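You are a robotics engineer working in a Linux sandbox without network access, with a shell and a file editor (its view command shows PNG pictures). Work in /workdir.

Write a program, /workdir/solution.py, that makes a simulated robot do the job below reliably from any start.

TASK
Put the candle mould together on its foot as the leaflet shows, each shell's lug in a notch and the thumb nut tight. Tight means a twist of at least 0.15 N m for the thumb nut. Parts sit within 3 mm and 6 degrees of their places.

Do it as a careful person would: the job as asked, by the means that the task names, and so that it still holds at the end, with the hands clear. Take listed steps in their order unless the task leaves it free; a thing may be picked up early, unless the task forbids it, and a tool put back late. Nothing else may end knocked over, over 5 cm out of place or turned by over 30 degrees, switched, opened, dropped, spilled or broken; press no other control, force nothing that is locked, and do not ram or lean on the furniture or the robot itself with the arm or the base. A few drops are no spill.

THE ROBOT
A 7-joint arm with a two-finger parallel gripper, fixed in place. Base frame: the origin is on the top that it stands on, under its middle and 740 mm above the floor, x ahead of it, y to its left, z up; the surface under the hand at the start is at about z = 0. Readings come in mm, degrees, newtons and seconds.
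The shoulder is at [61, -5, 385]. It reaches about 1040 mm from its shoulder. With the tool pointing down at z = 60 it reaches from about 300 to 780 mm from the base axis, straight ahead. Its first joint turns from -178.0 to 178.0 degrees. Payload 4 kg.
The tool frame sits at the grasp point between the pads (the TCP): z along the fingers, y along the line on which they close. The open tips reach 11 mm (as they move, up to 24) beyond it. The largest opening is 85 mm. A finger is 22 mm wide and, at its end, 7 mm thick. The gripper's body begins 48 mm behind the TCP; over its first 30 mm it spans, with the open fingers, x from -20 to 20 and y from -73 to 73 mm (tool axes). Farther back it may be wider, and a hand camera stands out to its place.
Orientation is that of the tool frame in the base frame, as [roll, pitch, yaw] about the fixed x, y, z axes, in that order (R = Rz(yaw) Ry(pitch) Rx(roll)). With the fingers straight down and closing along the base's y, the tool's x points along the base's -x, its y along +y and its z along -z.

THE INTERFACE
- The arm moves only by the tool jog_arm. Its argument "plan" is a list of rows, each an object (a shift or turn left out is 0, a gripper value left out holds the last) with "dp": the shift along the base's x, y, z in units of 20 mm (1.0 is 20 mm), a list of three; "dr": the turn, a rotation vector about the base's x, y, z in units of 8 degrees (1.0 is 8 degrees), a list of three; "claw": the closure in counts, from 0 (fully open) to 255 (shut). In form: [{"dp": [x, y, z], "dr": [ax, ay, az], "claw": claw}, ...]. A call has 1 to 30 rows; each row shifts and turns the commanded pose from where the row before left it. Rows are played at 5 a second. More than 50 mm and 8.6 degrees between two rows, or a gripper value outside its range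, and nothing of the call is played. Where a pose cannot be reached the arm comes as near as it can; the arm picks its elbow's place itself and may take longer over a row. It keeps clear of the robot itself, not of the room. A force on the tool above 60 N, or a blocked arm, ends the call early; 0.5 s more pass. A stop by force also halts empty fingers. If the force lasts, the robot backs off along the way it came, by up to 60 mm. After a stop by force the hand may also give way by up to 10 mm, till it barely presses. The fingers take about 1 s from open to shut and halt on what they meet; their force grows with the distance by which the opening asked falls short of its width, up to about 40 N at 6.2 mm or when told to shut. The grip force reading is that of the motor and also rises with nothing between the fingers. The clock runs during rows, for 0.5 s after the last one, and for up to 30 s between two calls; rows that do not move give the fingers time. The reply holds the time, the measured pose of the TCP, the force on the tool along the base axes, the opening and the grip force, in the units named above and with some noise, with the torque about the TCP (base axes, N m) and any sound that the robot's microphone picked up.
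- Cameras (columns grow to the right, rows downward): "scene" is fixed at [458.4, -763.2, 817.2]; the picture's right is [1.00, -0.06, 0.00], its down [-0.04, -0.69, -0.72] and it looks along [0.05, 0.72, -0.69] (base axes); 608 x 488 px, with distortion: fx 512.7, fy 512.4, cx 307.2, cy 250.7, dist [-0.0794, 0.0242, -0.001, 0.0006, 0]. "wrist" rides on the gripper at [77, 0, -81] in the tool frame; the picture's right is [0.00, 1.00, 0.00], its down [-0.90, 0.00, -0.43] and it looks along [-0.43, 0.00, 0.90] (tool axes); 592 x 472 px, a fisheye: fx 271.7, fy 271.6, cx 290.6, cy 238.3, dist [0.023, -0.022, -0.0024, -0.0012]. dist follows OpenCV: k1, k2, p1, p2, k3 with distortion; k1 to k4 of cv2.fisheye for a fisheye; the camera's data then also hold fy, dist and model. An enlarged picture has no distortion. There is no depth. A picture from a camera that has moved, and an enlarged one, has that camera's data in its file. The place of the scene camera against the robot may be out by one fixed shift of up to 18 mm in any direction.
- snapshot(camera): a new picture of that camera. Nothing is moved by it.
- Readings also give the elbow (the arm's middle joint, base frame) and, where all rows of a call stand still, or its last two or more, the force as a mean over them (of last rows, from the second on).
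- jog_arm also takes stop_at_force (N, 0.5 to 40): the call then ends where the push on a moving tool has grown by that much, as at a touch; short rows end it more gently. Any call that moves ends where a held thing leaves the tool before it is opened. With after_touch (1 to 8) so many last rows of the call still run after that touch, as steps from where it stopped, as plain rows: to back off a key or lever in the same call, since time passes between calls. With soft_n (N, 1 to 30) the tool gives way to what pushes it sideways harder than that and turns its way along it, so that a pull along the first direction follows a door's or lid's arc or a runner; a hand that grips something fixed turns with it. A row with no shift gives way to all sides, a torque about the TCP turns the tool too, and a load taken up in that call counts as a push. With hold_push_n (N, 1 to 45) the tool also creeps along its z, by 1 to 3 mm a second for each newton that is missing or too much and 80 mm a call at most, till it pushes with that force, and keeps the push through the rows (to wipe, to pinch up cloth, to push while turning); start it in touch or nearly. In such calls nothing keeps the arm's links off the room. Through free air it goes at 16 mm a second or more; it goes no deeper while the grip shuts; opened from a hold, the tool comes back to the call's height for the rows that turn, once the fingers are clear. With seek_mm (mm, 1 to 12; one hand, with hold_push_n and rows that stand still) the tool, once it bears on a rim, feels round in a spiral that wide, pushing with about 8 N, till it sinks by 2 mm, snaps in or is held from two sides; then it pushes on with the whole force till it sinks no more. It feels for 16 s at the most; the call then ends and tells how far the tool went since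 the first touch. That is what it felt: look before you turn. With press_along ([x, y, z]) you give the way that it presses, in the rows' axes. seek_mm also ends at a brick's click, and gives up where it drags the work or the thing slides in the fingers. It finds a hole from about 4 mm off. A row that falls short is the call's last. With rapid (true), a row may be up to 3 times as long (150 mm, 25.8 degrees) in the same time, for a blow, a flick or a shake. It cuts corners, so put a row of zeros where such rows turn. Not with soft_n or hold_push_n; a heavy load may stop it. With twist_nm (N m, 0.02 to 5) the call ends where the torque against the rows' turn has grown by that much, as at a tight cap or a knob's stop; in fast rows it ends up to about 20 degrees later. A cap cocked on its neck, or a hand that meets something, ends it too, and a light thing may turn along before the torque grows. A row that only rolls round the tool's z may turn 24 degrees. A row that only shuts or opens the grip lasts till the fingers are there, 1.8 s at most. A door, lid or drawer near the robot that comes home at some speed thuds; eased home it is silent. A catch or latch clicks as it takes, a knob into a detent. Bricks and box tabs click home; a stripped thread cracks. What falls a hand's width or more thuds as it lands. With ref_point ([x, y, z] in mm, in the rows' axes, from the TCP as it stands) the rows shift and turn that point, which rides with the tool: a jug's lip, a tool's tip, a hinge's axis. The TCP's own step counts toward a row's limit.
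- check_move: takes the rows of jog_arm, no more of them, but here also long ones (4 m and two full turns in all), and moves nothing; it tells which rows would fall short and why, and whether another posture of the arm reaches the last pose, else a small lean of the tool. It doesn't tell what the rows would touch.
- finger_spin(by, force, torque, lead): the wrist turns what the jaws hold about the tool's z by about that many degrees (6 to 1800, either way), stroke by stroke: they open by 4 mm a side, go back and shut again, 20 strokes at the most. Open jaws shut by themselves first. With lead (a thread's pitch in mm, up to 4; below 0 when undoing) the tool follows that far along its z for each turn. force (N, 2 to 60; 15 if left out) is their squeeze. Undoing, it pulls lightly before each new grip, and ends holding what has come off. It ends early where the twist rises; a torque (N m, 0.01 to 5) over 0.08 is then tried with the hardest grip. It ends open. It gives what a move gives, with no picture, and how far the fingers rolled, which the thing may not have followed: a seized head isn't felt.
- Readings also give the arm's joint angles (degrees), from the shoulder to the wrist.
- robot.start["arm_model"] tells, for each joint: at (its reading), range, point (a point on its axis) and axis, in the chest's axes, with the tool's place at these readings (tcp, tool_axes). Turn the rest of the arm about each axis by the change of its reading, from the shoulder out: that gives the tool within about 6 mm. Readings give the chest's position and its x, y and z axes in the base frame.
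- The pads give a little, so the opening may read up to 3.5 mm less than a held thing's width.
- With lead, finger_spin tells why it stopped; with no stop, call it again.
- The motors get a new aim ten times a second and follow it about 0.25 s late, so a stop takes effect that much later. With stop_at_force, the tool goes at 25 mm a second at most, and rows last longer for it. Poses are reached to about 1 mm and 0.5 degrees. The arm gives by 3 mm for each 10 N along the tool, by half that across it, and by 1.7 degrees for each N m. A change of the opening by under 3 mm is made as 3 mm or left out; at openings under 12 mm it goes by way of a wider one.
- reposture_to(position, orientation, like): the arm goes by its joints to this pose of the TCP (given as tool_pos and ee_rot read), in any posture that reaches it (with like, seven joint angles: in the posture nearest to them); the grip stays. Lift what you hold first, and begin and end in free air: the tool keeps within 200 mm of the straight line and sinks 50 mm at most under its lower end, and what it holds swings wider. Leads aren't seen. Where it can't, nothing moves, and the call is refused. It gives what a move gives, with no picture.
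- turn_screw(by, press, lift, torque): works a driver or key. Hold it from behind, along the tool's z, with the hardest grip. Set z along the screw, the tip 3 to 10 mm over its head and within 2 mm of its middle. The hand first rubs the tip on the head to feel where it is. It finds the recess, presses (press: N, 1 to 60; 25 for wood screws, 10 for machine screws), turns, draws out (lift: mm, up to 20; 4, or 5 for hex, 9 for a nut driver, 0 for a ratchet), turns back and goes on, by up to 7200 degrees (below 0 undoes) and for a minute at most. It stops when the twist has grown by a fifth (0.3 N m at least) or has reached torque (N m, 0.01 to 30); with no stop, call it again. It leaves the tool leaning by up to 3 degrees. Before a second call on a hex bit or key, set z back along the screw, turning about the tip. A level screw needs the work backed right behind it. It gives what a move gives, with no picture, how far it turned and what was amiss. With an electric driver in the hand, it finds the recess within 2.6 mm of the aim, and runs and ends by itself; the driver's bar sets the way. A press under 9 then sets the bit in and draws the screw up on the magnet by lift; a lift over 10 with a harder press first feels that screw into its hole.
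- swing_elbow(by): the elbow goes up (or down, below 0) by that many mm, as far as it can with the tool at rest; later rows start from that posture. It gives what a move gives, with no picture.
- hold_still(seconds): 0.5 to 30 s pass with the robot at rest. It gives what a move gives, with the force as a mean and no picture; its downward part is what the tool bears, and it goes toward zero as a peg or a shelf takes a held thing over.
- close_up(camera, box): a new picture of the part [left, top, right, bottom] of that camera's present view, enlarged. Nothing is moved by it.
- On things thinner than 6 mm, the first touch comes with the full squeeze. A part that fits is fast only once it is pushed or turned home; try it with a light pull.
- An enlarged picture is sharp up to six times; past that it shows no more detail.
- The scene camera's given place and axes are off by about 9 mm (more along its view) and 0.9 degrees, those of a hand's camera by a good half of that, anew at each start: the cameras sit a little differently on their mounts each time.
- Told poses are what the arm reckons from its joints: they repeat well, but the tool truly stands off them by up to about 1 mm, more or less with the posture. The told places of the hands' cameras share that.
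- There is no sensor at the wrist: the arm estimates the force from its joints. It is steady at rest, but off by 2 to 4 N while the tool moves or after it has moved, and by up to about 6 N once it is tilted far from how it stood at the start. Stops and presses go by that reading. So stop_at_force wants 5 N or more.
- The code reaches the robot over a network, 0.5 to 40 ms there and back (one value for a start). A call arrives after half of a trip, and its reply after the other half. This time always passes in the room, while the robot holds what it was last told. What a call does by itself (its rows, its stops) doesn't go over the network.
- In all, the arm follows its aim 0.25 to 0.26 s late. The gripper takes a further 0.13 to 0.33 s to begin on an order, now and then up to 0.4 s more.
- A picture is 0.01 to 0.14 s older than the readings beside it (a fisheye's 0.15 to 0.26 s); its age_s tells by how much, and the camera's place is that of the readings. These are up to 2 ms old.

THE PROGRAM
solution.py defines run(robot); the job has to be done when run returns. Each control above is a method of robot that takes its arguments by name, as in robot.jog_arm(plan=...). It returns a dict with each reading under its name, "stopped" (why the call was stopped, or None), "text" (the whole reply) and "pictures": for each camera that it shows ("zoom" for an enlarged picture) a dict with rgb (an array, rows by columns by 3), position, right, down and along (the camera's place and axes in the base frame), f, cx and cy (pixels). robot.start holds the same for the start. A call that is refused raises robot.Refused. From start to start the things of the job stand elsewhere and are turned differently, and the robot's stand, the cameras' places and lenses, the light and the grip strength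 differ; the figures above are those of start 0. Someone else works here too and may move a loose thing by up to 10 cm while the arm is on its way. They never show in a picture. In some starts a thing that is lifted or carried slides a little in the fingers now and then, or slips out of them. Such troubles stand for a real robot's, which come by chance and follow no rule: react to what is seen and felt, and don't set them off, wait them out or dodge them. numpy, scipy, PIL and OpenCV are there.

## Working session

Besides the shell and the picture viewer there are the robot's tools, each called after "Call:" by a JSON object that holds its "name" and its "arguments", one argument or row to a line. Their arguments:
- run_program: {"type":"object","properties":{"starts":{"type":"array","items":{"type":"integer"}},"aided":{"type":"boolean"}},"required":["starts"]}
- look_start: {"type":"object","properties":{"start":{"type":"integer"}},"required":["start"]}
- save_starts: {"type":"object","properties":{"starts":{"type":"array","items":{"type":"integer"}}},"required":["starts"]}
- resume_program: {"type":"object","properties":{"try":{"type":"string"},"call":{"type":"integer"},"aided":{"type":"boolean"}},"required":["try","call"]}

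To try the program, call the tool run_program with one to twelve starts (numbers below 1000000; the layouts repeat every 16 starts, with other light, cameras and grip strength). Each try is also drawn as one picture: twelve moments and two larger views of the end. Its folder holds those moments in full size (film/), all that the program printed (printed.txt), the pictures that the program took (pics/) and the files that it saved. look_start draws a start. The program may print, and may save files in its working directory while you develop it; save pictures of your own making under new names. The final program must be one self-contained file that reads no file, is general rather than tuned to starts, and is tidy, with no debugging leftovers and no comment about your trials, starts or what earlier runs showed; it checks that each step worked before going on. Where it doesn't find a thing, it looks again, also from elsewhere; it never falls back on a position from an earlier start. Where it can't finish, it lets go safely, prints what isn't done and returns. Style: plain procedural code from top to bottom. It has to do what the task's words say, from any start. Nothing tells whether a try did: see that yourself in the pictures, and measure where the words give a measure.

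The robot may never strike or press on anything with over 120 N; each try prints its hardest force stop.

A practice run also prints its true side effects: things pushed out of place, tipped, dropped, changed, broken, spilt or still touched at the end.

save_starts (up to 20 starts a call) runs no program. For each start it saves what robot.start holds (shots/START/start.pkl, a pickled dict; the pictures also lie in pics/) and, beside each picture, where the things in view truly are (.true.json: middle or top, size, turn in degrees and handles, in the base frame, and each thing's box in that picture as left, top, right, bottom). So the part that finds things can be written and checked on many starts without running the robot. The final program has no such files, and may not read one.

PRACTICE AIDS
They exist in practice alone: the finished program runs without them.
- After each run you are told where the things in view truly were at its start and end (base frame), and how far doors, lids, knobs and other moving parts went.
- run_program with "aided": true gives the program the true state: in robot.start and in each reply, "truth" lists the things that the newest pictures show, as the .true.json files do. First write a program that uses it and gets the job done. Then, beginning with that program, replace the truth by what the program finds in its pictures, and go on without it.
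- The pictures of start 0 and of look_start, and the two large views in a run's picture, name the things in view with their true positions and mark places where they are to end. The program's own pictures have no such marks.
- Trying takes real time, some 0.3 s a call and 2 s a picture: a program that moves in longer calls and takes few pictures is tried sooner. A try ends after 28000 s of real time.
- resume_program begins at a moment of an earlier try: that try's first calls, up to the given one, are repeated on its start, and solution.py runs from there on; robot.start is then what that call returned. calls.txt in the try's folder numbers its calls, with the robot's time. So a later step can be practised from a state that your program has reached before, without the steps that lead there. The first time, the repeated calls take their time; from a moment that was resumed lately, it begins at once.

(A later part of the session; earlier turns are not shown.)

View /workdir/pics/v1.png

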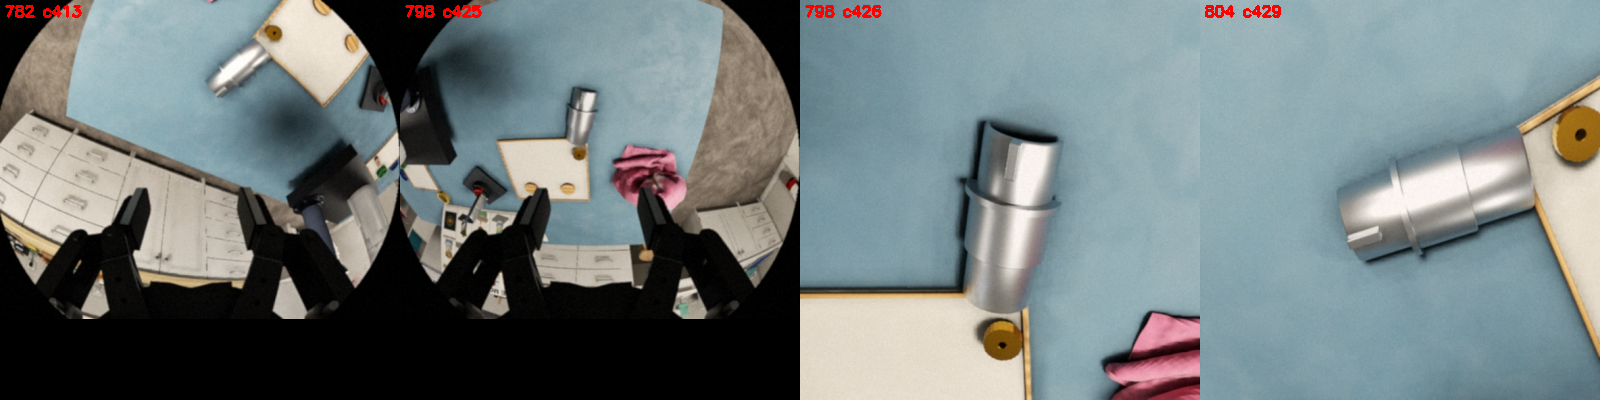

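```bash
cd /workdir; ls; wc -l src/*; cat build.sh; cat final.py; ls runs | tail -20
```

```text
__pycache__
bak
build.sh
dev
final.py
lst.py
mont.py
pics
rect.py
runs
shots
solution.py
src
start0
    87 src/a_geom.py
   130 src/b_shapes.py
    58 src/c_parts.py
   157 src/d_fit.py
    87 src/e_arm.py
   123 src/f_space.py
   270 src/g_motion.py
   441 src/h_plan.py
   104 src/i_see.py
   193 src/j_map.py
   163 src/k_find.py
   537 src/m_work.py
  2350 total
#!/bin/bash
# ./build.sh [dev/eN.py]
cd /workdir
if [ -n "$1" ]; then cat src/[a-z]_*.py dev/hooks.py "$@" > solution.py; else cat src/[a-z]_*.py > solution.py; fi
python3 -m py_compile solution.py && wc -l solution.py
"""Builds the tidy program from src/ without the tracing lines."""
import glob, re, sys, ast
text = ""
for f in sorted(glob.glob('/workdir/src/[a-z]_*.py')):
    text += open(f).read().strip("\n") + "\n\n\n"
lines = [l for l in text.split("\n") if not re.match(r'\s*(trace\(|plan and trace\(|keep_view\(|STATE\["tag"\] =)', l)]
text = re.sub(r"\n{4,}", "\n\n\n", "\n".join(lines)).rstrip("\n") + "\n"
ast.parse(text)
assert "trace" not in text and '"tag"' not in text and "keep_view" not in text
open(sys.argv[1] if len(sys.argv) > 1 else '/workdir/solution.py', 'w').write(text)
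print(len(text.split("\n")), "lines; over 120:", sum(len(l) > 120 for l in text.split("\n")))
024_start125
024_start126
025_start160
025_start161
025_start162
025_start163
025_start164
025_start166
025_start167
025_start168
025_start171
025_start172
025_start173
025_start175
026_start172
027_start172
028_start172
029_start172
030_start167
031_start167
```

```bash
cd /workdir; cp -r src bak/src_311850; cat src/a_geom.py src/b_shapes.py src/c_parts.py src/d_fit.py
```

```text
"""Assembles the candle mould: plug, two shells, two bands, collar, wick bar, thumb nut.

All parts are found by matching their known shapes to the edges in the hand camera's
pictures. Lengths are in mm, angles in degrees, poses are 4 x 4 matrices in the base frame.
"""
from functools import partial
from itertools import islice, product

import cv2
import numpy as np
from numpy.linalg import inv as inverse
from scipy import ndimage
from scipy.optimize import least_squares
from scipy.spatial.transform import Rotation

STATE = {}
DICE = np.random.default_rng(0)


# ---------------------------------------------------------------- poses

def shift(x=0.0, y=0.0, z=0.0):
    pose = np.eye(4)
    pose[:3, 3] = x, y, z
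    return pose


def spin(vector):
    pose = np.eye(4)
    pose[:3, :3] = cv2.Rodrigues(np.radians(np.asarray(vector, float)))[0]
    return pose


def rot_x(angle):
    return spin([angle, 0, 0])


def rot_y(angle):
    return spin([0, angle, 0])


def rot_z(angle):
    return spin([0, 0, angle])


def carry(pose, points):
    return np.asarray(points, float) @ pose[:3, :3].T + pose[:3, 3]


def shifted(poses, offsets):
    poses = poses.copy()
    poses[..., :3, 3] += offsets
    return poses


def unit(vectors):
    vectors = np.asarray(vectors, float)
    return vectors / (np.linalg.norm(vectors, axis=-1, keepdims=True) + 1e-12)


def turn_between(start, end):
    """Rotation vector, in base axes, that takes the one pose's axes to the other's."""
    return Rotation.from_matrix(end[:3, :3] @ start[:3, :3].T).as_rotvec(degrees=True)


def nudged(pose, step, pivot):
    """The pose shifted by step[:3] and turned by step[3:] about a point."""
    return shift(*(pivot + step[:3])) @ spin(step[3:]) @ shift(*-pivot) @ pose


def heading(vector):
    return float(np.degrees(np.arctan2(vector[1], vector[0])))


def roll_pitch_yaw(pose):
    yaw = heading(pose[:3, 0])
    left = rot_z(-yaw) @ pose
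    return [heading([left[1, 1], -left[1, 2]]), heading([left[0, 0], -left[2, 0]]), yaw]


def lean(pose):
    return float(np.degrees(np.arccos(np.clip(pose[2, 2], -1, 1))))


def wrapped(angle, period=360.0):
    return (angle + period / 2) % period - period / 2


# ---------------------------------------------------------------- shapes

CELL = 0.1


def line_points(start, end, spacing):
    start, end = np.asarray(start, float), np.asarray(end, float)
    count = max(1, int(round(np.linalg.norm(end - start) / spacing)))
    return start + ((np.arange(count) + 0.5) / count)[:, None] * (end - start)


def make_shape(outline=(), half=False, boxes=(), slot=0.0, extra=(), mute=(), spacing=1.5):
    """A body turned from an outline of (radius, height) corners, counter-clockwise, plus boxes.

    half keeps the side x > 0; slot is the sine of the half angle of two notches on the x axis;
    mute lists corners that show no clean edge; extra lists further lines on the surface.
    """
    outline = np.array(outline, float).reshape(-1, 2)
    sides = np.roll(outline, -1, 0) - outline
    normals = unit(np.c_[sides[:, 1], -sides[:, 0]])
    edges = []

    def add(points, tangents, outward):
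        edges.append(np.c_[points, np.broadcast_to(unit(tangents), points.shape),
                           np.broadcast_to(unit(outward), points.shape)])

    for k, (radius, height) in enumerate(outline):
        if radius > 0 and k not in mute:
            span = np.pi if half else 2 * np.pi
            angle = line_points([-span / 2], [span / 2], min(spacing / radius, 0.35))[:, 0]
            radial = np.c_[np.cos(angle), np.sin(angle), 0 * angle]
            if slot and radius > 15:
                radial = radial[np.abs(radial[:, 1]) > slot + 0.01]
            out = normals[k] + normals[k - 1]
            add(radial * radius + [0, 0, height], np.cross([0, 0, 1], radial),
                radial * out[0] + [0, 0, out[1]])
        for side in (1, -1):
            pair = np.array([outline[k], outline[k] + sides[k]])
            if half:
                ends = np.c_[[0, 0], side * pair[:, 0], pair[:, 1]]
                add(line_points(*ends, spacing), ends[1] - ends[0], [-1, side * normals[k, 0], normals[k, 1]])
            if slot and pair[:, 0].min() > 15:
                for hand in (1, -1):
                    ends = np.c_[side * np.sqrt(1 - slot ** 2) * pair[:, 0], hand * slot * pair[:, 0], pair[:, 1]]
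                    add(line_points(*ends, spacing / 2), ends[1] - ends[0],
                        [side * normals[k, 0], -hand, normals[k, 1]])
    for low, high in boxes:
        for axis in range(3):
            for signs in ((-1, -1), (-1, 1), (1, -1), (1, 1)):
                out = np.insert(np.array(signs, float), axis, 0)
                along = np.eye(3)[axis]
                ends = [np.where(out + way * along > 0, high, low) for way in (-1, 1)]
                add(line_points(*ends, spacing), along, out)
    for points, tangents, outward in extra:
        add(points, tangents, outward)
    edges = np.vstack(edges)
    size = (outline.max(0) / CELL).astype(int) + 3 if len(outline) else (3, 3)
    section = np.zeros((size[1], size[0]), np.uint8)
    if len(outline):
        cv2.fillPoly(section, [np.round(outline / CELL).astype(np.int32)], 1)
    low, high = edges[:, :3].min(0), edges[:, :3].max(0)
    return {"outline": outline, "sides": sides, "normals": normals, "half": half, "boxes": boxes,
            "slot": slot, "edges": edges, "section": section > 0, "spacing": spacing,
            "low": low, "high": high, "middle": (low + high) / 2, "reach": np.linalg.norm(high - low) / 2}


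def inside(shape, points):
    x, y, z = points[..., 0], points[..., 1], points[..., 2]
    radius = np.hypot(x, y)
    rows, columns = shape["section"].shape
    hit = shape["section"][np.clip(z / CELL + 0.5, 0, rows - 1).astype(int),
                           np.clip(radius / CELL + 0.5, 0, columns - 1).astype(int)] & (z > 0)
    if shape["half"]:
        hit &= x > 0
    if shape["slot"]:
        hit &= (np.abs(y) > shape["slot"] * radius) | (radius < 15)
    for low, high in shape["boxes"]:
        hit |= ((x > low[0]) & (x < high[0]) & (y > low[1]) & (y < high[1]) & (z > low[2]) & (z < high[2]))
    return hit


def limbs(shape, eye):
    """Outlines of the shape's round faces as seen from a point given in the shape's frame."""
    found = []
    for corner, side, normal in zip(shape["outline"], shape["sides"], shape["normals"]):
        if normal[0] < 0.3:
            continue
        cosine = (corner[0] - normal[1] / normal[0] * (eye[2] - corner[1])) / (np.hypot(*eye[:2]) + 1e-6)
        for way in (1, -1) if abs(cosine) < 1 else ():
            angle = np.arctan2(eye[1], eye[0]) + way * np.arccos(cosine)
            plane = np.array([[np.cos(angle), np.sin(angle), 0], [0, 0, 1]])
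            if shape["half"] and plane[0, 0] < 0.03:
                continue
            if shape["slot"] and corner[0] > 15 and abs(plane[0, 1]) < shape["slot"]:
                continue
            points = line_points(corner, corner + side, shape["spacing"]) @ plane
            rest = np.r_[unit(side @ plane), normal @ plane]
            found.append(np.c_[points, np.tile(rest, (len(points), 1))])
    return found


def hidden(shape, points, eye, first=0.5):
    """Which points the shape hides from the eye; all given in the shape's frame."""
    way = unit(eye - points)
    with np.errstate(divide="ignore", invalid="ignore"):
        a, b = (shape["low"] - 1 - points) / way, (shape["high"] + 1 - points) / way
    enter = np.maximum(np.minimum(a, b).max(1), first)
    leave = np.minimum(np.maximum(a, b).min(1), np.linalg.norm(eye - points, axis=1))
    if "plain" in shape:
        return leave > enter
    near = np.flatnonzero(leave > enter)
    out = np.zeros(len(points), bool)
    steps = enter[near, None] + (leave - enter)[near, None] * np.linspace(0, 1, 48) ** 1.6
    out[near] = inside(shape, points[near, None] + way[near, None] * steps[..., None]).any(1)
    return out


def seen_edges(shape, pose, eye, blockers=(), every=1):
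    """Points and directions, in the base frame, of the shape's edges that the eye can see."""
    local = carry(inverse(pose), eye)
    edges = np.vstack([shape["edges"]] + limbs(shape, local))[::every]
    edges = edges[~hidden(shape, edges[:, :3] + 0.2 * edges[:, 6:9], local)]
    lifted = carry(pose, edges[:, :3] + 0.5 * edges[:, 6:9])
    free = np.ones(len(edges), bool)
    for other, place in blockers:
        back = inverse(place)
        free &= ~hidden(other, carry(back, lifted), carry(back, eye), first=1.0)
    return carry(pose, edges[free, :3]), edges[free, 3:6] @ pose[:3, :3].T



# ---------------------------------------------------------------- the mould's parts

def band_shape(bore, outer):
    return make_shape([(bore + 0.6, 0), (outer, 0), (outer, 14), (bore + 0.6, 14), (bore, 13.2), (bore, 0.8)],
                      mute=(4, 5))


def bar_shape():
    angle = np.arange(0, 2 * np.pi, 0.35)
    radial = np.c_[np.cos(angle), np.sin(angle), 0 * angle]
    hole = [(3.18 * radial + [0, 0, height], np.cross([0, 0, 1], radial), [0, 0, way])
            for height, way in ((9, 1), (0, -1))]
    return make_shape(boxes=[((-36, -9, 0), (36, 9, 9))], extra=hole)


ROD_TIP, SOCKET_TOP, NUT_TRAVEL, PITCH = 162.0, 30.6, 5.0, 0.8
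SHELL = make_shape([(19.95, 0), (22.95, 0), (22.95, 34.8), (29.45, 34.8), (29.45, 38.9), (25.9, 38.9), (25.9, 74.2),
                    (25.4, 74.9), (22.95, 74.9), (22.95, 108), (21.9, 109.8), (19.95, 109.8)],
                   half=True, boxes=[((21, -2.8, 0), (30, 2.8, 20))])
SHAPES = {
    "foot": make_shape([(0, 12.6), (31, 12.6), (31, 13.6), (31, SOCKET_TOP), (25, SOCKET_TOP), (23.5, 29.1),
                        (23.5, 13.6), (2.5, 13.6), (2.5, 141.5), (2.5, 160.5), (1.5, ROD_TIP), (0, ROD_TIP)],
                       slot=0.171, mute=(1,), boxes=[((-57, -57, 0), (57, 57, 12.2))]),
    "plug": make_shape([(2.9, 0), (23, 0), (23, 2.55), (19.4, 2.55), (19.4, 24.1), (17, 26.65), (2.9, 26.65)]),
    "first shell": SHELL,
    "second shell": SHELL,
    "blue band": band_shape(26.6, 30.2),
    "yellow band": band_shape(23.6, 28.0),
    "collar": make_shape([(23.5, 0), (27.85, 0), (29.5, 21.25), (25.95, 21.25), (19.9, 9.25), (19.9, 7.25),
                          (23.5, 7.25)]),
    "wick bar": bar_shape(),
    "thumb nut": make_shape([(2.5, 0), (7.1, 0), (7.1, 5), (13.37, 5), (13.37, 15), (3.17, 15), (2.5, 14)],
                            spacing=1.0),
}
TRAY_RIMS = [((-105, 96, 0), (105, 100, 9)), ((-105, -100, 0), (105, -96, 9)),
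             ((101, -100, 0), (105, 100, 9)), ((-105, -100, 0), (-101, 100, 9))]
TRAY = make_shape(boxes=TRAY_RIMS + [((-103, -98, 0), (103, 98, 5))], spacing=5.0)

# In the leaflet's order. seat is the height of the part's underside over the foot's where it ends, entry where it
# is lined up. The pads close on its width and stay above grip. rests lists the angles from upright at which it
# can lie on the table, and hull the (radius, bottom, top) of cylinders that hold it.
HALF_TUBE = {"seat": 16.2, "entry": 46.0, "width": 45.9, "grip": 88.0, "rests": (0, 95.4, -90),
             "hull": [(30, 0, 39), (26, 39, 75), (23, 75, 110)]}
PARTS = {
    "plug": {"seat": 13.6, "entry": 168.0, "width": 38.8, "grip": 11.0, "rests": (0, 99.5, 180),
             "hull": [(23, 0, 3), (19.5, 3, 27)]},
    "first shell": HALF_TUBE,
    "second shell": HALF_TUBE,
    "blue band": {"seat": 55.1, "entry": 134.0, "width": 60.4, "grip": 2.5, "rests": (0, 90), "hull": [(30.2, 0, 14)]},
    "yellow band": {"seat": 91.1, "entry": 134.0, "width": 56.0, "grip": 2.5, "rests": (0, 90), "hull": [(28, 0, 14)]},
    "collar": {"seat": 118.8, "entry": 134.0, "width": 59.0, "grip": 4.0, "rests": (0, 85.6, 180),
               "hull": [(29.5, 0, 21.3)]},
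    "wick bar": {"seat": 140.0, "entry": 168.0, "width": 18.0, "grip": 2.2, "rests": (0, 90), "hull": []},
    "thumb nut": {"seat": 149.0, "entry": 168.0, "width": 26.7, "grip": 4.5, "rests": (0, 90, 180),
                  "hull": [(13.4, 0, 15)]},
}

# ---------------------------------------------------------------- pictures and edge fitting

def to_pixels(view, points):
    """Pixel places of points given in the camera's frame."""
    x, y, z = points[..., 0], points[..., 1], points[..., 2]
    if view.get("model") == "fisheye":
        radius = np.hypot(x, y) + 1e-9
        angle = np.arctan2(radius, z)
        scale = angle * np.polyval(np.r_[view["dist"][::-1], 1], angle ** 2) / radius
    else:
        scale = 1 / np.maximum(z, 1.0)
    return np.stack([x * scale * view["f"] + view["cx"], y * scale * view.get("fy", view["f"]) + view["cy"]], -1)


def camera_of(view):
    return view["hand"] @ STATE["mount"]


def in_frame(view, pixels, margin=3):
    rows, columns = view["rgb"].shape[:2]
    u, v = pixels[..., 0], pixels[..., 1]
    good = (u > margin) & (v > margin) & (u < columns - 1 - margin) & (v < rows - 1 - margin)
    if view.get("model") == "fisheye":
        good &= np.hypot(u - view["cx"], v - view["cy"]) < 1.03 * view["f"]
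    return good


def slopes(view, blur):
    """Gradients of the picture's three channels, in units of a just clear edge."""
    blur = min((1.0, 1.6, 2.5, 4.0), key=lambda level: abs(level - blur))
    store = STATE["slopes"]
    found = [entry for entry in store if entry[0] is view and entry[1] == blur]
    if not found:
        smooth = cv2.GaussianBlur(np.log(view["rgb"].astype(np.float32) + 40), (0, 0), blur)
        across, down = (cv2.Sobel(smooth, cv2.CV_32F, *way, ksize=1) * (1.25 * blur) for way in ((1, 0), (0, 1)))
        grain = np.median(np.sqrt((across ** 2 + down ** 2).sum(2))[::3, ::3])
        level = np.float32(0.035 + 1.5 * min(grain, 0.05))
        found = [(view, blur, (across / level, down / level))]
        store[:] = store[-7:] + found
    return found[0][2]


def edge_matches(view, points, tangents, reach, pivot):
    """For each model point the picture's edges across it, and how poses move it across.

    Gives the edges' offsets in mm, their strengths from 0 to 1, and the offset's
    derivatives by the thing's pose and by the camera's mount.
    """
    camera = camera_of(view)
    local = carry(inverse(camera), points)
    pixels = to_pixels(view, local)
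    bend = np.stack([(to_pixels(view, local + 0.1 * axis) - pixels) / 0.1 for axis in np.eye(3)], -1)
    along = np.einsum("nij,nj->ni", bend, tangents @ camera[:3, :3])
    normal = unit(np.c_[-along[:, 1], along[:, 0]])
    pull = np.einsum("ni,nij->nj", normal, bend)
    density = np.linalg.norm(pull, axis=1)
    keep = in_frame(view, pixels) & (local[:, 2] > 20) & (np.linalg.norm(along, axis=1) > 0.2 * density)
    if keep.sum() < 3:
        return None
    points, local, pixels, normal, density = (a[keep] for a in (points, local, pixels, normal, density))
    pull = pull[keep] / density[:, None]
    span = max(reach * np.median(density), 3.0)
    stride = max(span / 24, 0.7)
    steps = np.arange(-np.ceil(span / stride) - 1, np.ceil(span / stride) + 2) * stride
    spots = (pixels[:, None] + normal[:, None] * steps[None, :, None]).astype(np.float32)
    across, down = (cv2.remap(image, spots[..., 0], spots[..., 1], cv2.INTER_LINEAR)
                    for image in slopes(view, max(1.1 * stride, 0.14 * np.median(density))))
    nx, ny = normal[:, 0, None, None], normal[:, 1, None, None]
    steep = np.sqrt(((across * nx + down * ny) ** 2).sum(2))
    power = np.maximum(steep ** 2 - 5 * ((across * ny - down * nx) ** 2).sum(2), 0)[:, 1:-1]
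    before, here, after = steep[:, :-2], steep[:, 1:-1], steep[:, 2:]
    strength = np.where((here > before) & (here >= after), power / (power + 1), 0)
    offset = steps[1:-1] + stride * 0.5 * (before - after) / np.minimum(before - 2 * here + after, -1e-6)
    best = np.argsort(-strength, 1)[:, :6]
    strength = np.take_along_axis(strength, best, 1)
    offset = np.where(strength > 0, np.take_along_axis(offset, best, 1), 0) / density[:, None]
    world = pull @ camera[:3, :3].T
    degree = np.pi / 180
    return {"offset": offset, "strength": strength, "pixel": 1 / density, "keep": keep,
            "by_pose": np.c_[world, np.cross(points - pivot, world) * degree],
            "by_mount": -np.c_[pull, np.cross(local, pull) * degree]}


def agreement(match, moved, width):
    """How well each point meets an edge after moving by that much, and where that edge is."""
    width = np.maximum(width, 0.7 * match["pixel"])[:, None]
    vote = match["strength"] * np.exp(-0.5 * ((match["offset"] - moved[..., None]) / width) ** 2)
    best = vote.argmax(-1)
    return vote.max(-1), match["offset"][np.arange(len(width)), best]


def gather(shape, pose, views, reach, blockers, every=1):
    pivot = carry(pose, shape["middle"])
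    found = []
    for view in views:
        edges = seen_edges(shape, pose, camera_of(view)[:3, 3], list(blockers) + view.get("blockers", []), every)
        match = edge_matches(view, *edges, reach, pivot)
        if match:
            match.pop("keep")
            found.append(match)
    return {key: np.concatenate([match[key] for match in found]) for key in found[0]} if found else None


def solve_step(match, jacobian, slack, widths, start=None, anchor=0.0):
    """Least-squares step that lays the points on edges; slack is the spread allowed to each unknown."""
    step = np.zeros(jacobian.shape[1]) if start is None else start
    stiff = 1 / np.asarray(slack, float) ** 2
    for width in widths:
        weight, offset = agreement(match, jacobian @ step, width)
        weight = weight / (np.maximum(width, match["pixel"]) * 2) ** 2
        step = np.linalg.solve(jacobian.T * weight @ jacobian + np.diag(stiff),
                               jacobian.T @ (weight * offset) - stiff * anchor)
    return step



def refine(shape, pose, views, slack, reach, blockers=(), axes=np.eye(3), finest=0.25):
    """The pose that lays the shape on the views' edges, and the share of its edges that are met.

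    slack is the spread allowed to shifts along and turns about the axes; reach is how far off it may start.
    """
    basis, total = np.kron(np.eye(2), axes), np.zeros(6)
    widths = np.geomspace(max(reach, 0.5), finest, 3 + int(np.log2(max(reach, 0.5) / finest)))
    for width in widths:
        match = gather(shape, pose, views, 2.5 * width, blockers, 2 if width > 1 else 1)
        if match is None or len(match["pixel"]) < 15:
            return pose, 0.0
        jacobian = match["by_pose"] @ basis
        step = solve_step(match, jacobian, slack, [width] * 5, anchor=total)
        pose, total = nudged(pose, basis @ step, carry(pose, shape["middle"])), total + step
    return pose, float(agreement(match, jacobian @ step, finest)[0].mean())


def best_shifts(shape, pose, views, reach, blockers=(), axes=np.eye(3)[:, :2], count=1):
    """The poses, shifted along two axes by up to reach, at which the most edges are met, with their shares."""
    match = gather(shape, pose, views, 1.3 * reach, blockers, 3)
    if match is None:
        return [(pose, 0.0)]
    grid = np.stack(np.meshgrid(*[np.linspace(-reach, reach, 25)] * 2), -1) @ axes.T
    score = agreement(match, grid @ match["by_pose"][:, :3].T, reach / 14)[0].mean(-1)
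    peaks = np.flatnonzero(score == ndimage.maximum_filter(score, 3))
    peaks = peaks[np.argsort(-score.ravel()[peaks])[:count]]
    return [(shift(*grid.reshape(-1, 3)[k]) @ pose, score.flat[k]) for k in peaks]


def best_of(fits):
    return max(fits, key=lambda fit: fit[1])


def best_fit(shape, starts, views, slack, reach, blockers=(), finest=0.3):
    """The best fit that can be had from these poses, which may be off along the table by up to reach."""
    rough = [fit for start in starts for fit in best_shifts(shape, start, views, reach, blockers, count=2)]
    rough.sort(key=lambda fit: -fit[1])
    count = min(2 + len(starts) // 5, 8)
    return best_of(refine(shape, pose, views, slack, 2.0, blockers, finest=finest) for pose, _ in rough[:count])
```

```bash
cd /workdir; cat src/e_arm.py src/f_space.py src/g_motion.py
```

```text
# ---------------------------------------------------------------- the arm's kinematics

UPPER_ARM, FOREARM, WRIST_TO_TCP = 420.8, 314.4, 309.4
DOWN = np.diag([-1.0, 1.0, -1.0, 1.0])


def batch_spin(axis, angles):
    cross = np.cross(np.eye(3), axis)
    angles = np.radians(angles)[:, None, None]
    return np.eye(3) + np.sin(angles) * cross + (1 - np.cos(angles)) * (cross @ cross)


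def forward(joints):
    """Tool poses, joint places and joint axes for rows of joint angles."""
    arm = STATE["arm"]
    joints = np.atleast_2d(joints)
    turn, origin = np.eye(3)[None], arm["chest"][None]
    places, axes = [], []
    for k in range(7):
        place = origin + turn @ arm["point"][k]
        places.append(np.broadcast_to(place, (len(joints), 3)))
        turn = turn @ batch_spin(arm["axis"][k], joints[:, k] - arm["at"][k])
        axes.append(turn @ arm["axis"][k])
        origin = place - turn @ arm["point"][k]
    poses = np.tile(np.eye(4), (len(joints), 1, 1))
    poses[:, :3, :3] = turn @ arm["tool_axes"].T
    poses[:, :3, 3] = origin + turn @ arm["tcp"]
    return poses, np.stack(places, 1), np.stack(axes, 1)


def read_arm(start):
    arm = {key: np.array(value, float) for key, value in start["arm_model"].items()}
    arm["axis"] = unit(arm["axis"])
    arm["tool_axes"] = Rotation.from_matrix(arm["tool_axes"]).as_matrix()
    arm["chest"] = np.array(start["chest position"], float)
    STATE["arm"] = arm
    poses, places, _ = forward(np.zeros(7))
    arm["shoulder"] = np.r_[places[0, 0, :2], places[0, 1, 2]]
    arm["rest"] = poses[0, :3, :3]


def follow(joints, targets, rounds=3):
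    """Joint angles near the given ones that reach the targets with joint 3 kept; NaN where none do."""
    joints = np.array(joints, float)
    moving = [0, 1, 3, 4, 5, 6]
    for step in range(rounds + 1):
        poses, places, axes = forward(joints)
        twist = np.cross(poses[:, :3, :3], targets[:, :3, :3], axis=1).sum(2) / 2
        miss = np.c_[targets[:, :3, 3] - poses[:, :3, 3], 300 * twist]
        if step < rounds:
            rates = np.concatenate([np.cross(axes, poses[:, None, :3, 3] - places), 300 * axes], 2)[:, moving]
            change = np.linalg.solve(rates @ rates.transpose(0, 2, 1) + 25 * np.eye(6), rates @ miss[..., None])
            joints[:, moving] += np.clip(np.degrees(change[..., 0]), -25, 25)
    joints[np.linalg.norm(miss, axis=1) > 1.0] = np.nan
    return joints


def joint_room(joints):
    """Degrees left to the nearest end of a joint's range, or to the mast; negative where out of reach."""
    limits = STATE["arm"]["range"] + np.array([[0, -62], [0, 0], [0, 0], [8, -1]] + [[0, 0]] * 3)
    return np.nan_to_num(np.minimum(joints - limits[:, 0], limits[:, 1] - joints).min(-1), nan=-99.0)


def postures(targets, swings=(0, -35, 35, -70, 70)):
    """All elbow-up postures for each target: the target's index and the joint angles."""
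    arm = STATE["arm"]
    index, swing, flip = (a.ravel() for a in np.meshgrid(np.arange(len(targets)), swings, (1, -1), indexing="ij"))
    goal = targets[index]
    wrist = goal[:, :3, 3] - WRIST_TO_TCP * goal[:, :3, 2] - arm["shoulder"]
    cosine = ((wrist ** 2).sum(1) - UPPER_ARM ** 2 - FOREARM ** 2) / (2 * UPPER_ARM * FOREARM)
    elbow = np.arccos(np.clip(cosine, -0.9, 0.995))
    out, up = FOREARM * np.sin(elbow), UPPER_ARM + FOREARM * np.cos(elbow)
    ahead, aside = out * np.cos(np.radians(swing)), -out * np.sin(np.radians(swing))
    lift = np.arccos(np.clip(wrist[:, 2] / np.hypot(ahead, up), -1, 1)) - np.arctan2(ahead, up)
    base = np.arctan2(wrist[:, 1], wrist[:, 0]) - np.arctan2(aside, ahead * np.cos(lift) + up * np.sin(lift))
    joints = np.c_[np.degrees(base), np.degrees(lift), swing, np.degrees(elbow), np.zeros((len(index), 3))]
    left = arm["rest"] @ forward(joints)[0][:, :3, :3].transpose(0, 2, 1) @ goal[:, :3, :3] @ arm["rest"].T
    joints[:, 4] = -np.degrees(np.arctan2(flip * left[:, 1, 2], flip * left[:, 0, 2]))
    joints[:, 5] = flip * np.degrees(np.arccos(np.clip(left[:, 2, 2], -1, 1)))
    joints[:, 6] = -np.degrees(np.arctan2(flip * left[:, 2, 1], -flip * left[:, 2, 0]))
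    joints = wrapped(joints)
    near = joint_room(joints) > -6
    joints = follow(joints[near], goal[near])
    good = joint_room(joints) > 0
    return index[near][good], joints[good]


# ---------------------------------------------------------------- keeping clear

def tip_reach(width):
    """How far the finger tips reach beyond the TCP at this opening."""
    return np.sqrt(57.15 ** 2 - (width / 2 - 5.2) ** 2) - 32.5


def hand_boxes(width):
    """The hand as boxes (place in the tool frame, half sizes), the fingers first."""
    def between(low, high):
        return shift(*np.add(low, high) / 2), np.abs(np.subtract(high, low)) / 2

    def link(start, end, half_x, half_y):
        way = np.subtract(end, start)
        place = shift(0, *np.add(start, end) / 2) @ rot_x(-np.degrees(np.arctan2(*way)))
        return place, np.array([half_x, half_y, np.linalg.norm(way) / 2 + 5])

    tip, gap = tip_reach(width), width / 2
    crank = np.radians(48 * (1 - width / 85))
    boxes = []
    for side in (1, -1):
        knuckle = (side * (gap + 8), tip - 48.5)
        heel = (side * (gap + 26), tip - 53.5)
        boxes += [between((-11, side * gap, tip - 37.5), (11, side * (gap + 7), tip)),
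                  between((-7.5, side * (gap + 7), tip - 44), (7.5, side * (gap + 13.5), tip - 6.5)),
                  link(knuckle, heel, 14, 6.5), link((side * 13.2, -81), knuckle, 18, 6),
                  link((side * (30.6 + 32 * np.cos(crank - 0.1)), -87.5 + 32 * np.sin(crank - 0.1)), heel, 13.5, 7)]
    return boxes + [between((-19, -24, -66), (19, 24, -48)), between((-22, -43, -104), (22, 43, -66)),
                    between((-55, -18, -126), (-30, 18, -83)), between((38, -8, -131), (75, 8, -104)),
                    between((66, -16, -121), (103, 16, -82)), between((38, -47, -177), (85, 47, -135))]


def box_points(half, spacing):
    grid = np.stack(np.meshgrid(*(np.linspace(-h, h, int(np.ceil(2 * h / spacing)) + 1) for h in half)), -1)
    grid = grid.reshape(-1, 3)
    return grid[(np.abs(grid) > half - 1e-6).any(1)]


def hand_points(width):
    """Groups of points on the hand, each with the radius that they stand for."""
    store = STATE.setdefault("hand points", {})
    width = round(min(width, 85))
    if width not in store:
        radii = [0.0, 0.6, 0.6, 0.6, 0.6] * 2 + [1.5] * 2 + [7.0] * 4
        store[width] = [(carry(place, box_points(half, 7.5 if k < 11 else 10)), radii[k])
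                        for k, (place, half) in enumerate(hand_boxes(width))]
        store[width].append((np.c_[np.zeros((9, 2)), np.linspace(-122, -310, 9)], 44.0))
    return store[width]


def block(place, low, high, margin, name=""):
    return {"name": name, "back": inverse(place), "middle": np.add(low, high) / 2,
            "half": np.subtract(high, low) / 2, "margin": margin}


def post(place, radius, low, high, margin, name="", half=False):
    return {"name": name, "back": inverse(place), "radius": radius, "span": (low, high),
            "cut": half, "margin": margin}


def gap_to(obstacle, points):
    """Distance from points to an obstacle, less the margin that is to be kept from it."""
    local = carry(obstacle["back"], points)
    if "field" in obstacle:
        cells = np.clip(local / obstacle["cell"], 0, np.array(obstacle["field"].shape) - 1)
        beyond = np.linalg.norm(local - cells * obstacle["cell"], axis=-1)
        within = ndimage.map_coordinates(obstacle["field"], np.moveaxis(cells, -1, 0), order=1)
        return np.hypot(within, beyond) - obstacle["margin"]
    if "radius" in obstacle:
        x, y, z = local[..., 0], local[..., 1], local[..., 2]
        aside = np.hypot(x, y) - obstacle["radius"]
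        if obstacle["cut"]:
            aside = np.maximum(aside, -x)
        apart = [aside, np.maximum(obstacle["span"][0] - z, z - obstacle["span"][1])]
    else:
        apart = [np.abs(local[..., k] - obstacle["middle"][k]) - obstacle["half"][k] for k in range(3)]
    outside = np.sqrt(sum(np.maximum(a, 0) ** 2 for a in apart))
    return outside + np.minimum(np.maximum.reduce(apart), 0) - obstacle["margin"]


def clearance(poses, groups, around, enough=15.0):
    """Least gap, up to enough, between the obstacles and the groups of points at each pose."""
    least = np.full(len(poses), enough)
    middles = np.array([(points.min(0) + points.max(0)) / 2 for points, _ in groups])
    sizes = np.array([np.linalg.norm(points - middle, axis=1).max() + radius
                      for (points, radius), middle in zip(groups, middles)])
    turns = poses[:, :3, :3].transpose(0, 2, 1)
    middles = middles @ turns + poses[:, None, :3, 3]
    for obstacle in around:
        rough = gap_to(obstacle, middles) - sizes
        for k in np.flatnonzero(rough.min(0, initial=enough) < enough):
            near = np.flatnonzero((rough[:, k] < least) & (least >= 0))
            if len(near):
                points, radius = groups[k]
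                gaps = gap_to(obstacle, points @ turns[near] + poses[near, None, :3, 3]).min(1) - radius
                least[near] = np.minimum(least[near], gaps)
    return least


def own_stand():
    """The robot's pedestal, mast and first link."""
    return [block(np.eye(4), (-88, -132, 56), (122, 214, 101), 8, "stand"),
            post(np.eye(4), 116, 0, 60, 5, "stand"), post(shift(-50, 165), 46, 100, 1500, 15, "stand"),
            post(shift(*STATE["arm"]["shoulder"][:2]), 56, 100, 440, 15, "stand")]


def table_top(margin):
    return block(np.eye(4), (-3000, -3000, -200), (3000, 3000, 0), margin, "table")


def arm_clearance(joints, around):
    """Least gap between the arm's links and the obstacles, and between the hand and the upper arm."""
    poses, places, _ = forward(joints)
    shoulder, elbow, wrist = places[:, 1], places[:, 3], places[:, 5]
    links = np.stack([shoulder + share * (elbow - shoulder) for share in (0.5, 0.75, 1.0)]
                     + [elbow + share * (wrist - elbow) for share in (0.2, 0.4, 0.6, 0.8, 1.0)], 1)
    least = np.min([gap_to(obstacle, links).min(1) for obstacle in around], 0) - 62
    upper = np.stack([shoulder + share * (elbow - shoulder) for share in np.linspace(0, 0.7, 7)], 1)
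    hand = np.array([[0, 0, 0], [0, 0, -70], [65, 0, -100], [50, 0, -155], [0, 0, -150], [0, 0, -230]])
    hand = hand @ poses[:, :3, :3].transpose(0, 2, 1) + poses[:, None, :3, 3]
    return np.minimum(least, np.linalg.norm(hand[:, :, None] - upper[:, None], axis=3).min((1, 2)) - 120)


# ---------------------------------------------------------------- moving

def call(name, **arguments):
    """Runs a control of the robot and keeps its readings; a refused call counts as stopped."""
    try:
        reply = getattr(STATE["robot"], name)(**arguments)
    except STATE["robot"].Refused as refusal:
        return {"stopped": str(refusal), "refused": True, "pictures": {}}
    if "tool_pos" in reply:
        STATE["reading"] = reply
    return reply


def told_pose():
    pose = shift(*STATE["reading"]["tool_pos"])
    pose[:3, :3] = Rotation.from_euler("xyz", STATE["reading"]["ee_rot"], degrees=True).as_matrix()
    return pose


def hand_pose():
    """The tool's pose, brought into line with the pose that the last picture was given."""
    told = told_pose()
    return nudged(told, STATE["bias"], told[:3, 3])


def joints_now():
    return np.array(STATE["reading"]["joint angles"], float)


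def opening():
    return float(STATE["reading"]["gripper_width"])


def rows_to(target, speed):
    here = hand_pose()
    way, turn = target[:3, 3] - here[:3, 3], turn_between(here, target)
    count = int(max(1, np.ceil(np.linalg.norm(way) * 5 / speed), np.ceil(np.linalg.norm(turn) / 5)))
    count = min(count, 27)
    return [{"dp": (way / count / 20).tolist(), "dr": (turn / count / 8).tolist()}] * count


def move_to(target, speed=100.0, **guards):
    """A straight move; tells whether it ran to its end."""
    return not call("jog_arm", plan=rows_to(target, speed) + [{"dp": [0, 0, 0]}] * 2, **guards)["stopped"]


def settle_at(target, speed=60.0, within=0.15, **guards):
    """A straight move, repeated until the hand stands exactly at the target."""
    for _ in range(4):
        if not move_to(target, speed, **guards):
            return False
        here = hand_pose()
        if np.linalg.norm(here[:3, 3] - target[:3, 3]) < within and np.linalg.norm(turn_between(here, target)) < within:
            break
    return True


def set_opening(width):
    counts = np.interp(width, [0, 11.2, 25.3, 45.1, 65.1, 85], [255, 220, 180, 120, 60, 0])
    call("jog_arm", plan=[{"claw": int(round(counts))}, {"dp": [0, 0, 0]}])


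def moving_points():
    """Points of the hand and of what it holds."""
    groups = list(hand_points(opening()))
    if STATE["held"]:
        name, place = STATE["held"]
        groups.append((carry(place, SHAPES[name]["edges"][::6, :3]), 0.0))
    return groups


def way_is_clear(stops, around, margin):
    """Whether the arm may go by its joints from stop to stop; the margin fades towards both ends."""
    path = np.vstack([np.linspace(a, b, 2 + int(np.abs(b - a).max() / 1.5)) for a, b in zip(stops, stops[1:])])
    poses = forward(path)[0]
    gaps = clearance(poses, moving_points(), around, margin)
    from_ends = [np.linalg.norm(poses[:, :3, 3] - poses[k, :3, 3], axis=1) / 4 + min(gaps[k], 3) - 1 for k in (0, -1)]
    return ((gaps >= np.minimum(margin, np.minimum(*from_ends))).all()
            and arm_clearance(path, around).min() > min(0, arm_clearance(path[:1], around)[0]) - 5)


def raised(joints, height):
    """The posture with the tool's TCP brought up to at least that height, or as near as may be."""
    pose = forward(joints)[0]
    rise = max(height - pose[0, 2, 3], 0)
    out = joints[None]
    for _ in range(int(rise / 40) + 1):
        pose[0, 2, 3] += rise / (int(rise / 40) + 1)
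        higher = follow(out, pose)
        out = higher if joint_room(higher)[0] > 0 else out - [0, 3, 0, 0, 0, 0, 0]
    return out[0]


def ways_out(end, around):
    """A few clear ways from a posture to others, picked at random, that are high over the table."""
    found, plain = [], np.r_[end[0], 20, 0, 95, end[4:]]
    for first, middle in product((end, raised(end, 230)), (raised(end, 330), plain)):
        stops = middle + DICE.normal(0, 25, (400, 7))
        poses = forward(stops)[0]
        stops = stops[(joint_room(stops) > 5) & (poses[:, 2, 3] > 320) & (arm_clearance(stops, around) > 20)
                      & (clearance(poses, moving_points(), around, 30.0) >= 30)]
        ways = ([end, first, stop] for stop in stops[np.argsort(distance(stops, middle))[:30]])
        found += islice((way for way in ways if way_is_clear(way, around, 25.0)), 3)
    return found


def routes_between(start, goal, around):
    """Ways in joint space that are worth a check, the plainest first."""
    yield [start, goal]
    for height in (200, 260, 330, 420):
        out, back = raised(start, height), raised(goal, height)
        yield from ([start, out, goal], [start, back, goal], [start, out, back, goal])
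    routes = [out + back[::-1] for out, back in product(ways_out(start, around), ways_out(goal, around))]
    yield from sorted(routes, key=lambda route: distance(route[2], route[3]))


def route_to(goal, around):
    """Stops of a clear way in joint space from here to the goal posture, or None."""
    routes = routes_between(joints_now(), goal, around)
    return next((route for route in routes if way_is_clear(route, around, 25.0)), None)


def run_leg(start, end):
    """One leg by the joints, cut into pieces short enough to stay near a straight line."""
    poses = forward(np.linspace(start, end, 15))[0]
    places = poses[:, :3, 3]
    bulge = np.linalg.norm(places - np.linspace(places[0], places[-1], 15), axis=1).max()
    sag = min(places[0, 2], places[-1, 2]) - places[:, 2].min()
    span = np.abs(end - start).max()
    if span < 0.5:
        return True
    if bulge < 110 and sag < 30:
        angles = roll_pitch_yaw(poses[-1])
        reply = call("reposture_to", position=places[-1].tolist(), orientation=angles, like=end.tolist())
        if "refused" not in reply or span < 25:
            return not reply["stopped"]
    return run_leg(start, (start + end) / 2) and run_leg((start + end) / 2, end)


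def get_clear():
    """Takes the hand up over all the parts, backing out first where something is above it."""
    here = hand_pose()
    rise, back = ROD_TIP + 45 - here[2, 3], -here[:3, 2] * [1, 1, 0]
    if rise > 0:
        around = [body for body in obstacles() if body["name"] not in ("table", "unknown")]
        ways = [np.array([[0, 0, 0], out * back + [0, 0, min(rise, 20)], out * back + [0, 0, rise]])
                for out in (0, 60, 120)]
        paths = [np.vstack([np.linspace(*way[:2], 8), np.linspace(*way[1:], 16)]) for way in ways]
        touches = [(clearance(shifted(np.tile(here, (24, 1, 1)), path), hand_points(opening()), around) < -1).sum()
                   for path in paths]
        for stop in ways[np.argmin(touches)][1:]:
            move_to(shift(*stop) @ here, 70)


def travel(goal, around):
    """Takes the arm through free air to a posture; tells whether it got there, and notes if there is no way."""
    route = route_to(goal, around)
    if route is None:
        trace("no route")
        STATE["barred"].append(goal)
    elif all(run_leg(start, end) for start, end in zip(route, route[1:])):
        call("hold_still", seconds=0.5)
        return True
    get_clear()
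    return False


def strain(joints):
    """Low for plain postures far from the joints' ends and from a straight wrist."""
    return (np.abs(joints[..., 2]) / 30 + np.maximum(18 - joint_room(joints), 0) / 3
            + np.maximum(22 - np.abs(joints[..., 5]), 0) / 3)


def distance(joints, others):
    """What it costs to go from one posture to another."""
    return np.abs(joints - others).max(-1) / 90 + np.abs(joints - others).sum(-1) / 400


# ---------------------------------------------------------------- looking

MOUNT = np.array([[0, -0.9026, -0.4305, 77], [1, 0, 0, 0], [0, -0.4305, 0.9026, -82], [0, 0, 0, 1]])
MOUNT[:3, :3] = Rotation.from_matrix(MOUNT[:3, :3]).as_matrix()


def as_view(picture):
    """A picture of the hand camera with the hand's pose and the fingers that stand in the way."""
    camera = shift(*picture["position"])
    axes = np.array([picture["right"], picture["down"], picture["along"]], float).T
    camera[:3, :3] = Rotation.from_matrix(axes).as_matrix()
    hand, told = camera @ inverse(MOUNT), told_pose()
    STATE["bias"] = np.r_[hand[:3, 3] - told[:3, 3], turn_between(told, hand)]
    view = dict(picture, hand=hand, width=opening())
    view["blockers"] = finger_blockers(hand, opening())
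    if STATE["held"]:
        view["blockers"].append((SHAPES[STATE["held"][0]], hand @ STATE["held"][1]))
    keep_view(view)
    return view


def finger_blockers(hand, width):
    return [({"low": -half, "high": half, "plain": True}, hand @ place) for place, half in hand_boxes(width)[:12]]


def snapshot():
    return as_view(call("snapshot", camera="wrist")["pictures"]["wrist"])


def zoom_on(points, margin=0.0):
    """A list of one enlarged picture that takes in these points with a margin in mm; empty if they are out of view."""
    lens = STATE["lens"]
    local = carry(inverse(hand_pose() @ STATE["mount"]), np.atleast_2d(points))
    pixels = to_pixels(lens, local)
    middle = (pixels.min(0) + pixels.max(0)) / 2
    if not in_frame(lens, middle, 25):
        return []
    half = max(np.ptp(pixels, axis=0).max() / 2 + margin * lens["f"] / np.linalg.norm(local, axis=1).min(), 20)
    rows, columns = lens["rgb"].shape[:2]
    box = np.clip(np.r_[middle - half, middle + half], 0, [columns, rows] * 2)
    reply = call("close_up", camera="wrist", box=[int(edge) for edge in box])
    return [as_view(picture) for picture in reply["pictures"].values()]


def eye_poses(point, ranges, slants, azimuths, aims=(0,)):
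    """Hand poses whose camera looks at the point from those sides; aim turns the view off the point."""
    poses = [shift(*point) @ rot_z(azimuth) @ rot_y(slant) @ shift(z=span) @ rot_z(90) @ rot_x(180 + aim)
             @ rot_z(180) @ inverse(STATE["mount"])
             for span in ranges for slant in slants for azimuth in azimuths for aim in aims]
    return np.array(poses)


def hindrance(point, eyes, earlier):
    """For each eye, what speaks against it: known things in the way, or the side of an earlier view."""
    marks = point + np.array([[0, 0, 0], [20, 0, 0], [-20, 0, 0], [0, 20, 0], [0, -20, 0]])
    rays = marks + (eyes[:, None] - marks) * np.linspace(0.1, 0.8, 12)[:, None, None, None]
    known = [body for body in obstacles() if body["name"] != "unknown"]
    blocked = np.any([gap_to(body, rays) < -body["margin"] / 3 for body in known], (0, 1))
    same = [unit(eyes - point) @ unit(camera_of(view)[:3, 3] - point) > 0.85 for view in earlier]
    return 12 * blocked.mean(1) + 8 * np.sum(same, 0)


def go_to_look(point, ranges, slants, azimuths, gap, earlier=None, wide=False):
    """Takes the camera to the handiest of these places that is free; tells whether there was one.

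    For a wide look, or past a held part, the point is kept high in the picture, away from the fingers.
    """
    around = obstacles()
    hands = eye_poses(point, ranges, slants, azimuths, (20, 28) if wide or STATE["held"] else (0, 10, 20, -10, -20))
    hands = hands[clearance(hands, moving_points(), around, gap) >= gap]
    index, joints = postures(hands) if len(hands) else ([], [])
    if not len(index):
        return False
    cost = strain(joints) + distance(joints, joints_now()) + 99 * (arm_clearance(joints, around) < 0)
    if earlier is not None:
        eyes = (hands @ STATE["mount"])[:, :3, 3]
        cost += (hindrance(point, eyes, earlier) - 4 * unit(eyes - point)[:, 2])[index]
    return any(travel(joints[k], around) for k in np.argsort(cost)[:5] if cost[k] < 90)


def closer_view(point, size, earlier=()):
    """An enlarged picture of all within that size of a point, from another side than the earlier views."""
    camera = hand_pose() @ STATE["mount"]
    way, local = camera[:3, 3] - point, carry(inverse(camera), point)
    handy = (200 < np.linalg.norm(way) < 380 and unit(way)[2] > 0.75 and local[2] > 0
             and (np.abs(local[:2] / local[2] - [0, -0.15]) < [0.65, 0.55] - size / local[2]).all()
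             and hindrance(point, camera[None, :3, 3], earlier)[0] == 0)
    if (handy and not STATE["held"]
            or go_to_look(point, (270, 330), (15, 28, 42), np.arange(0, 360, 30), 12.0, earlier)):
        return zoom_on(point, size)
    return []
```

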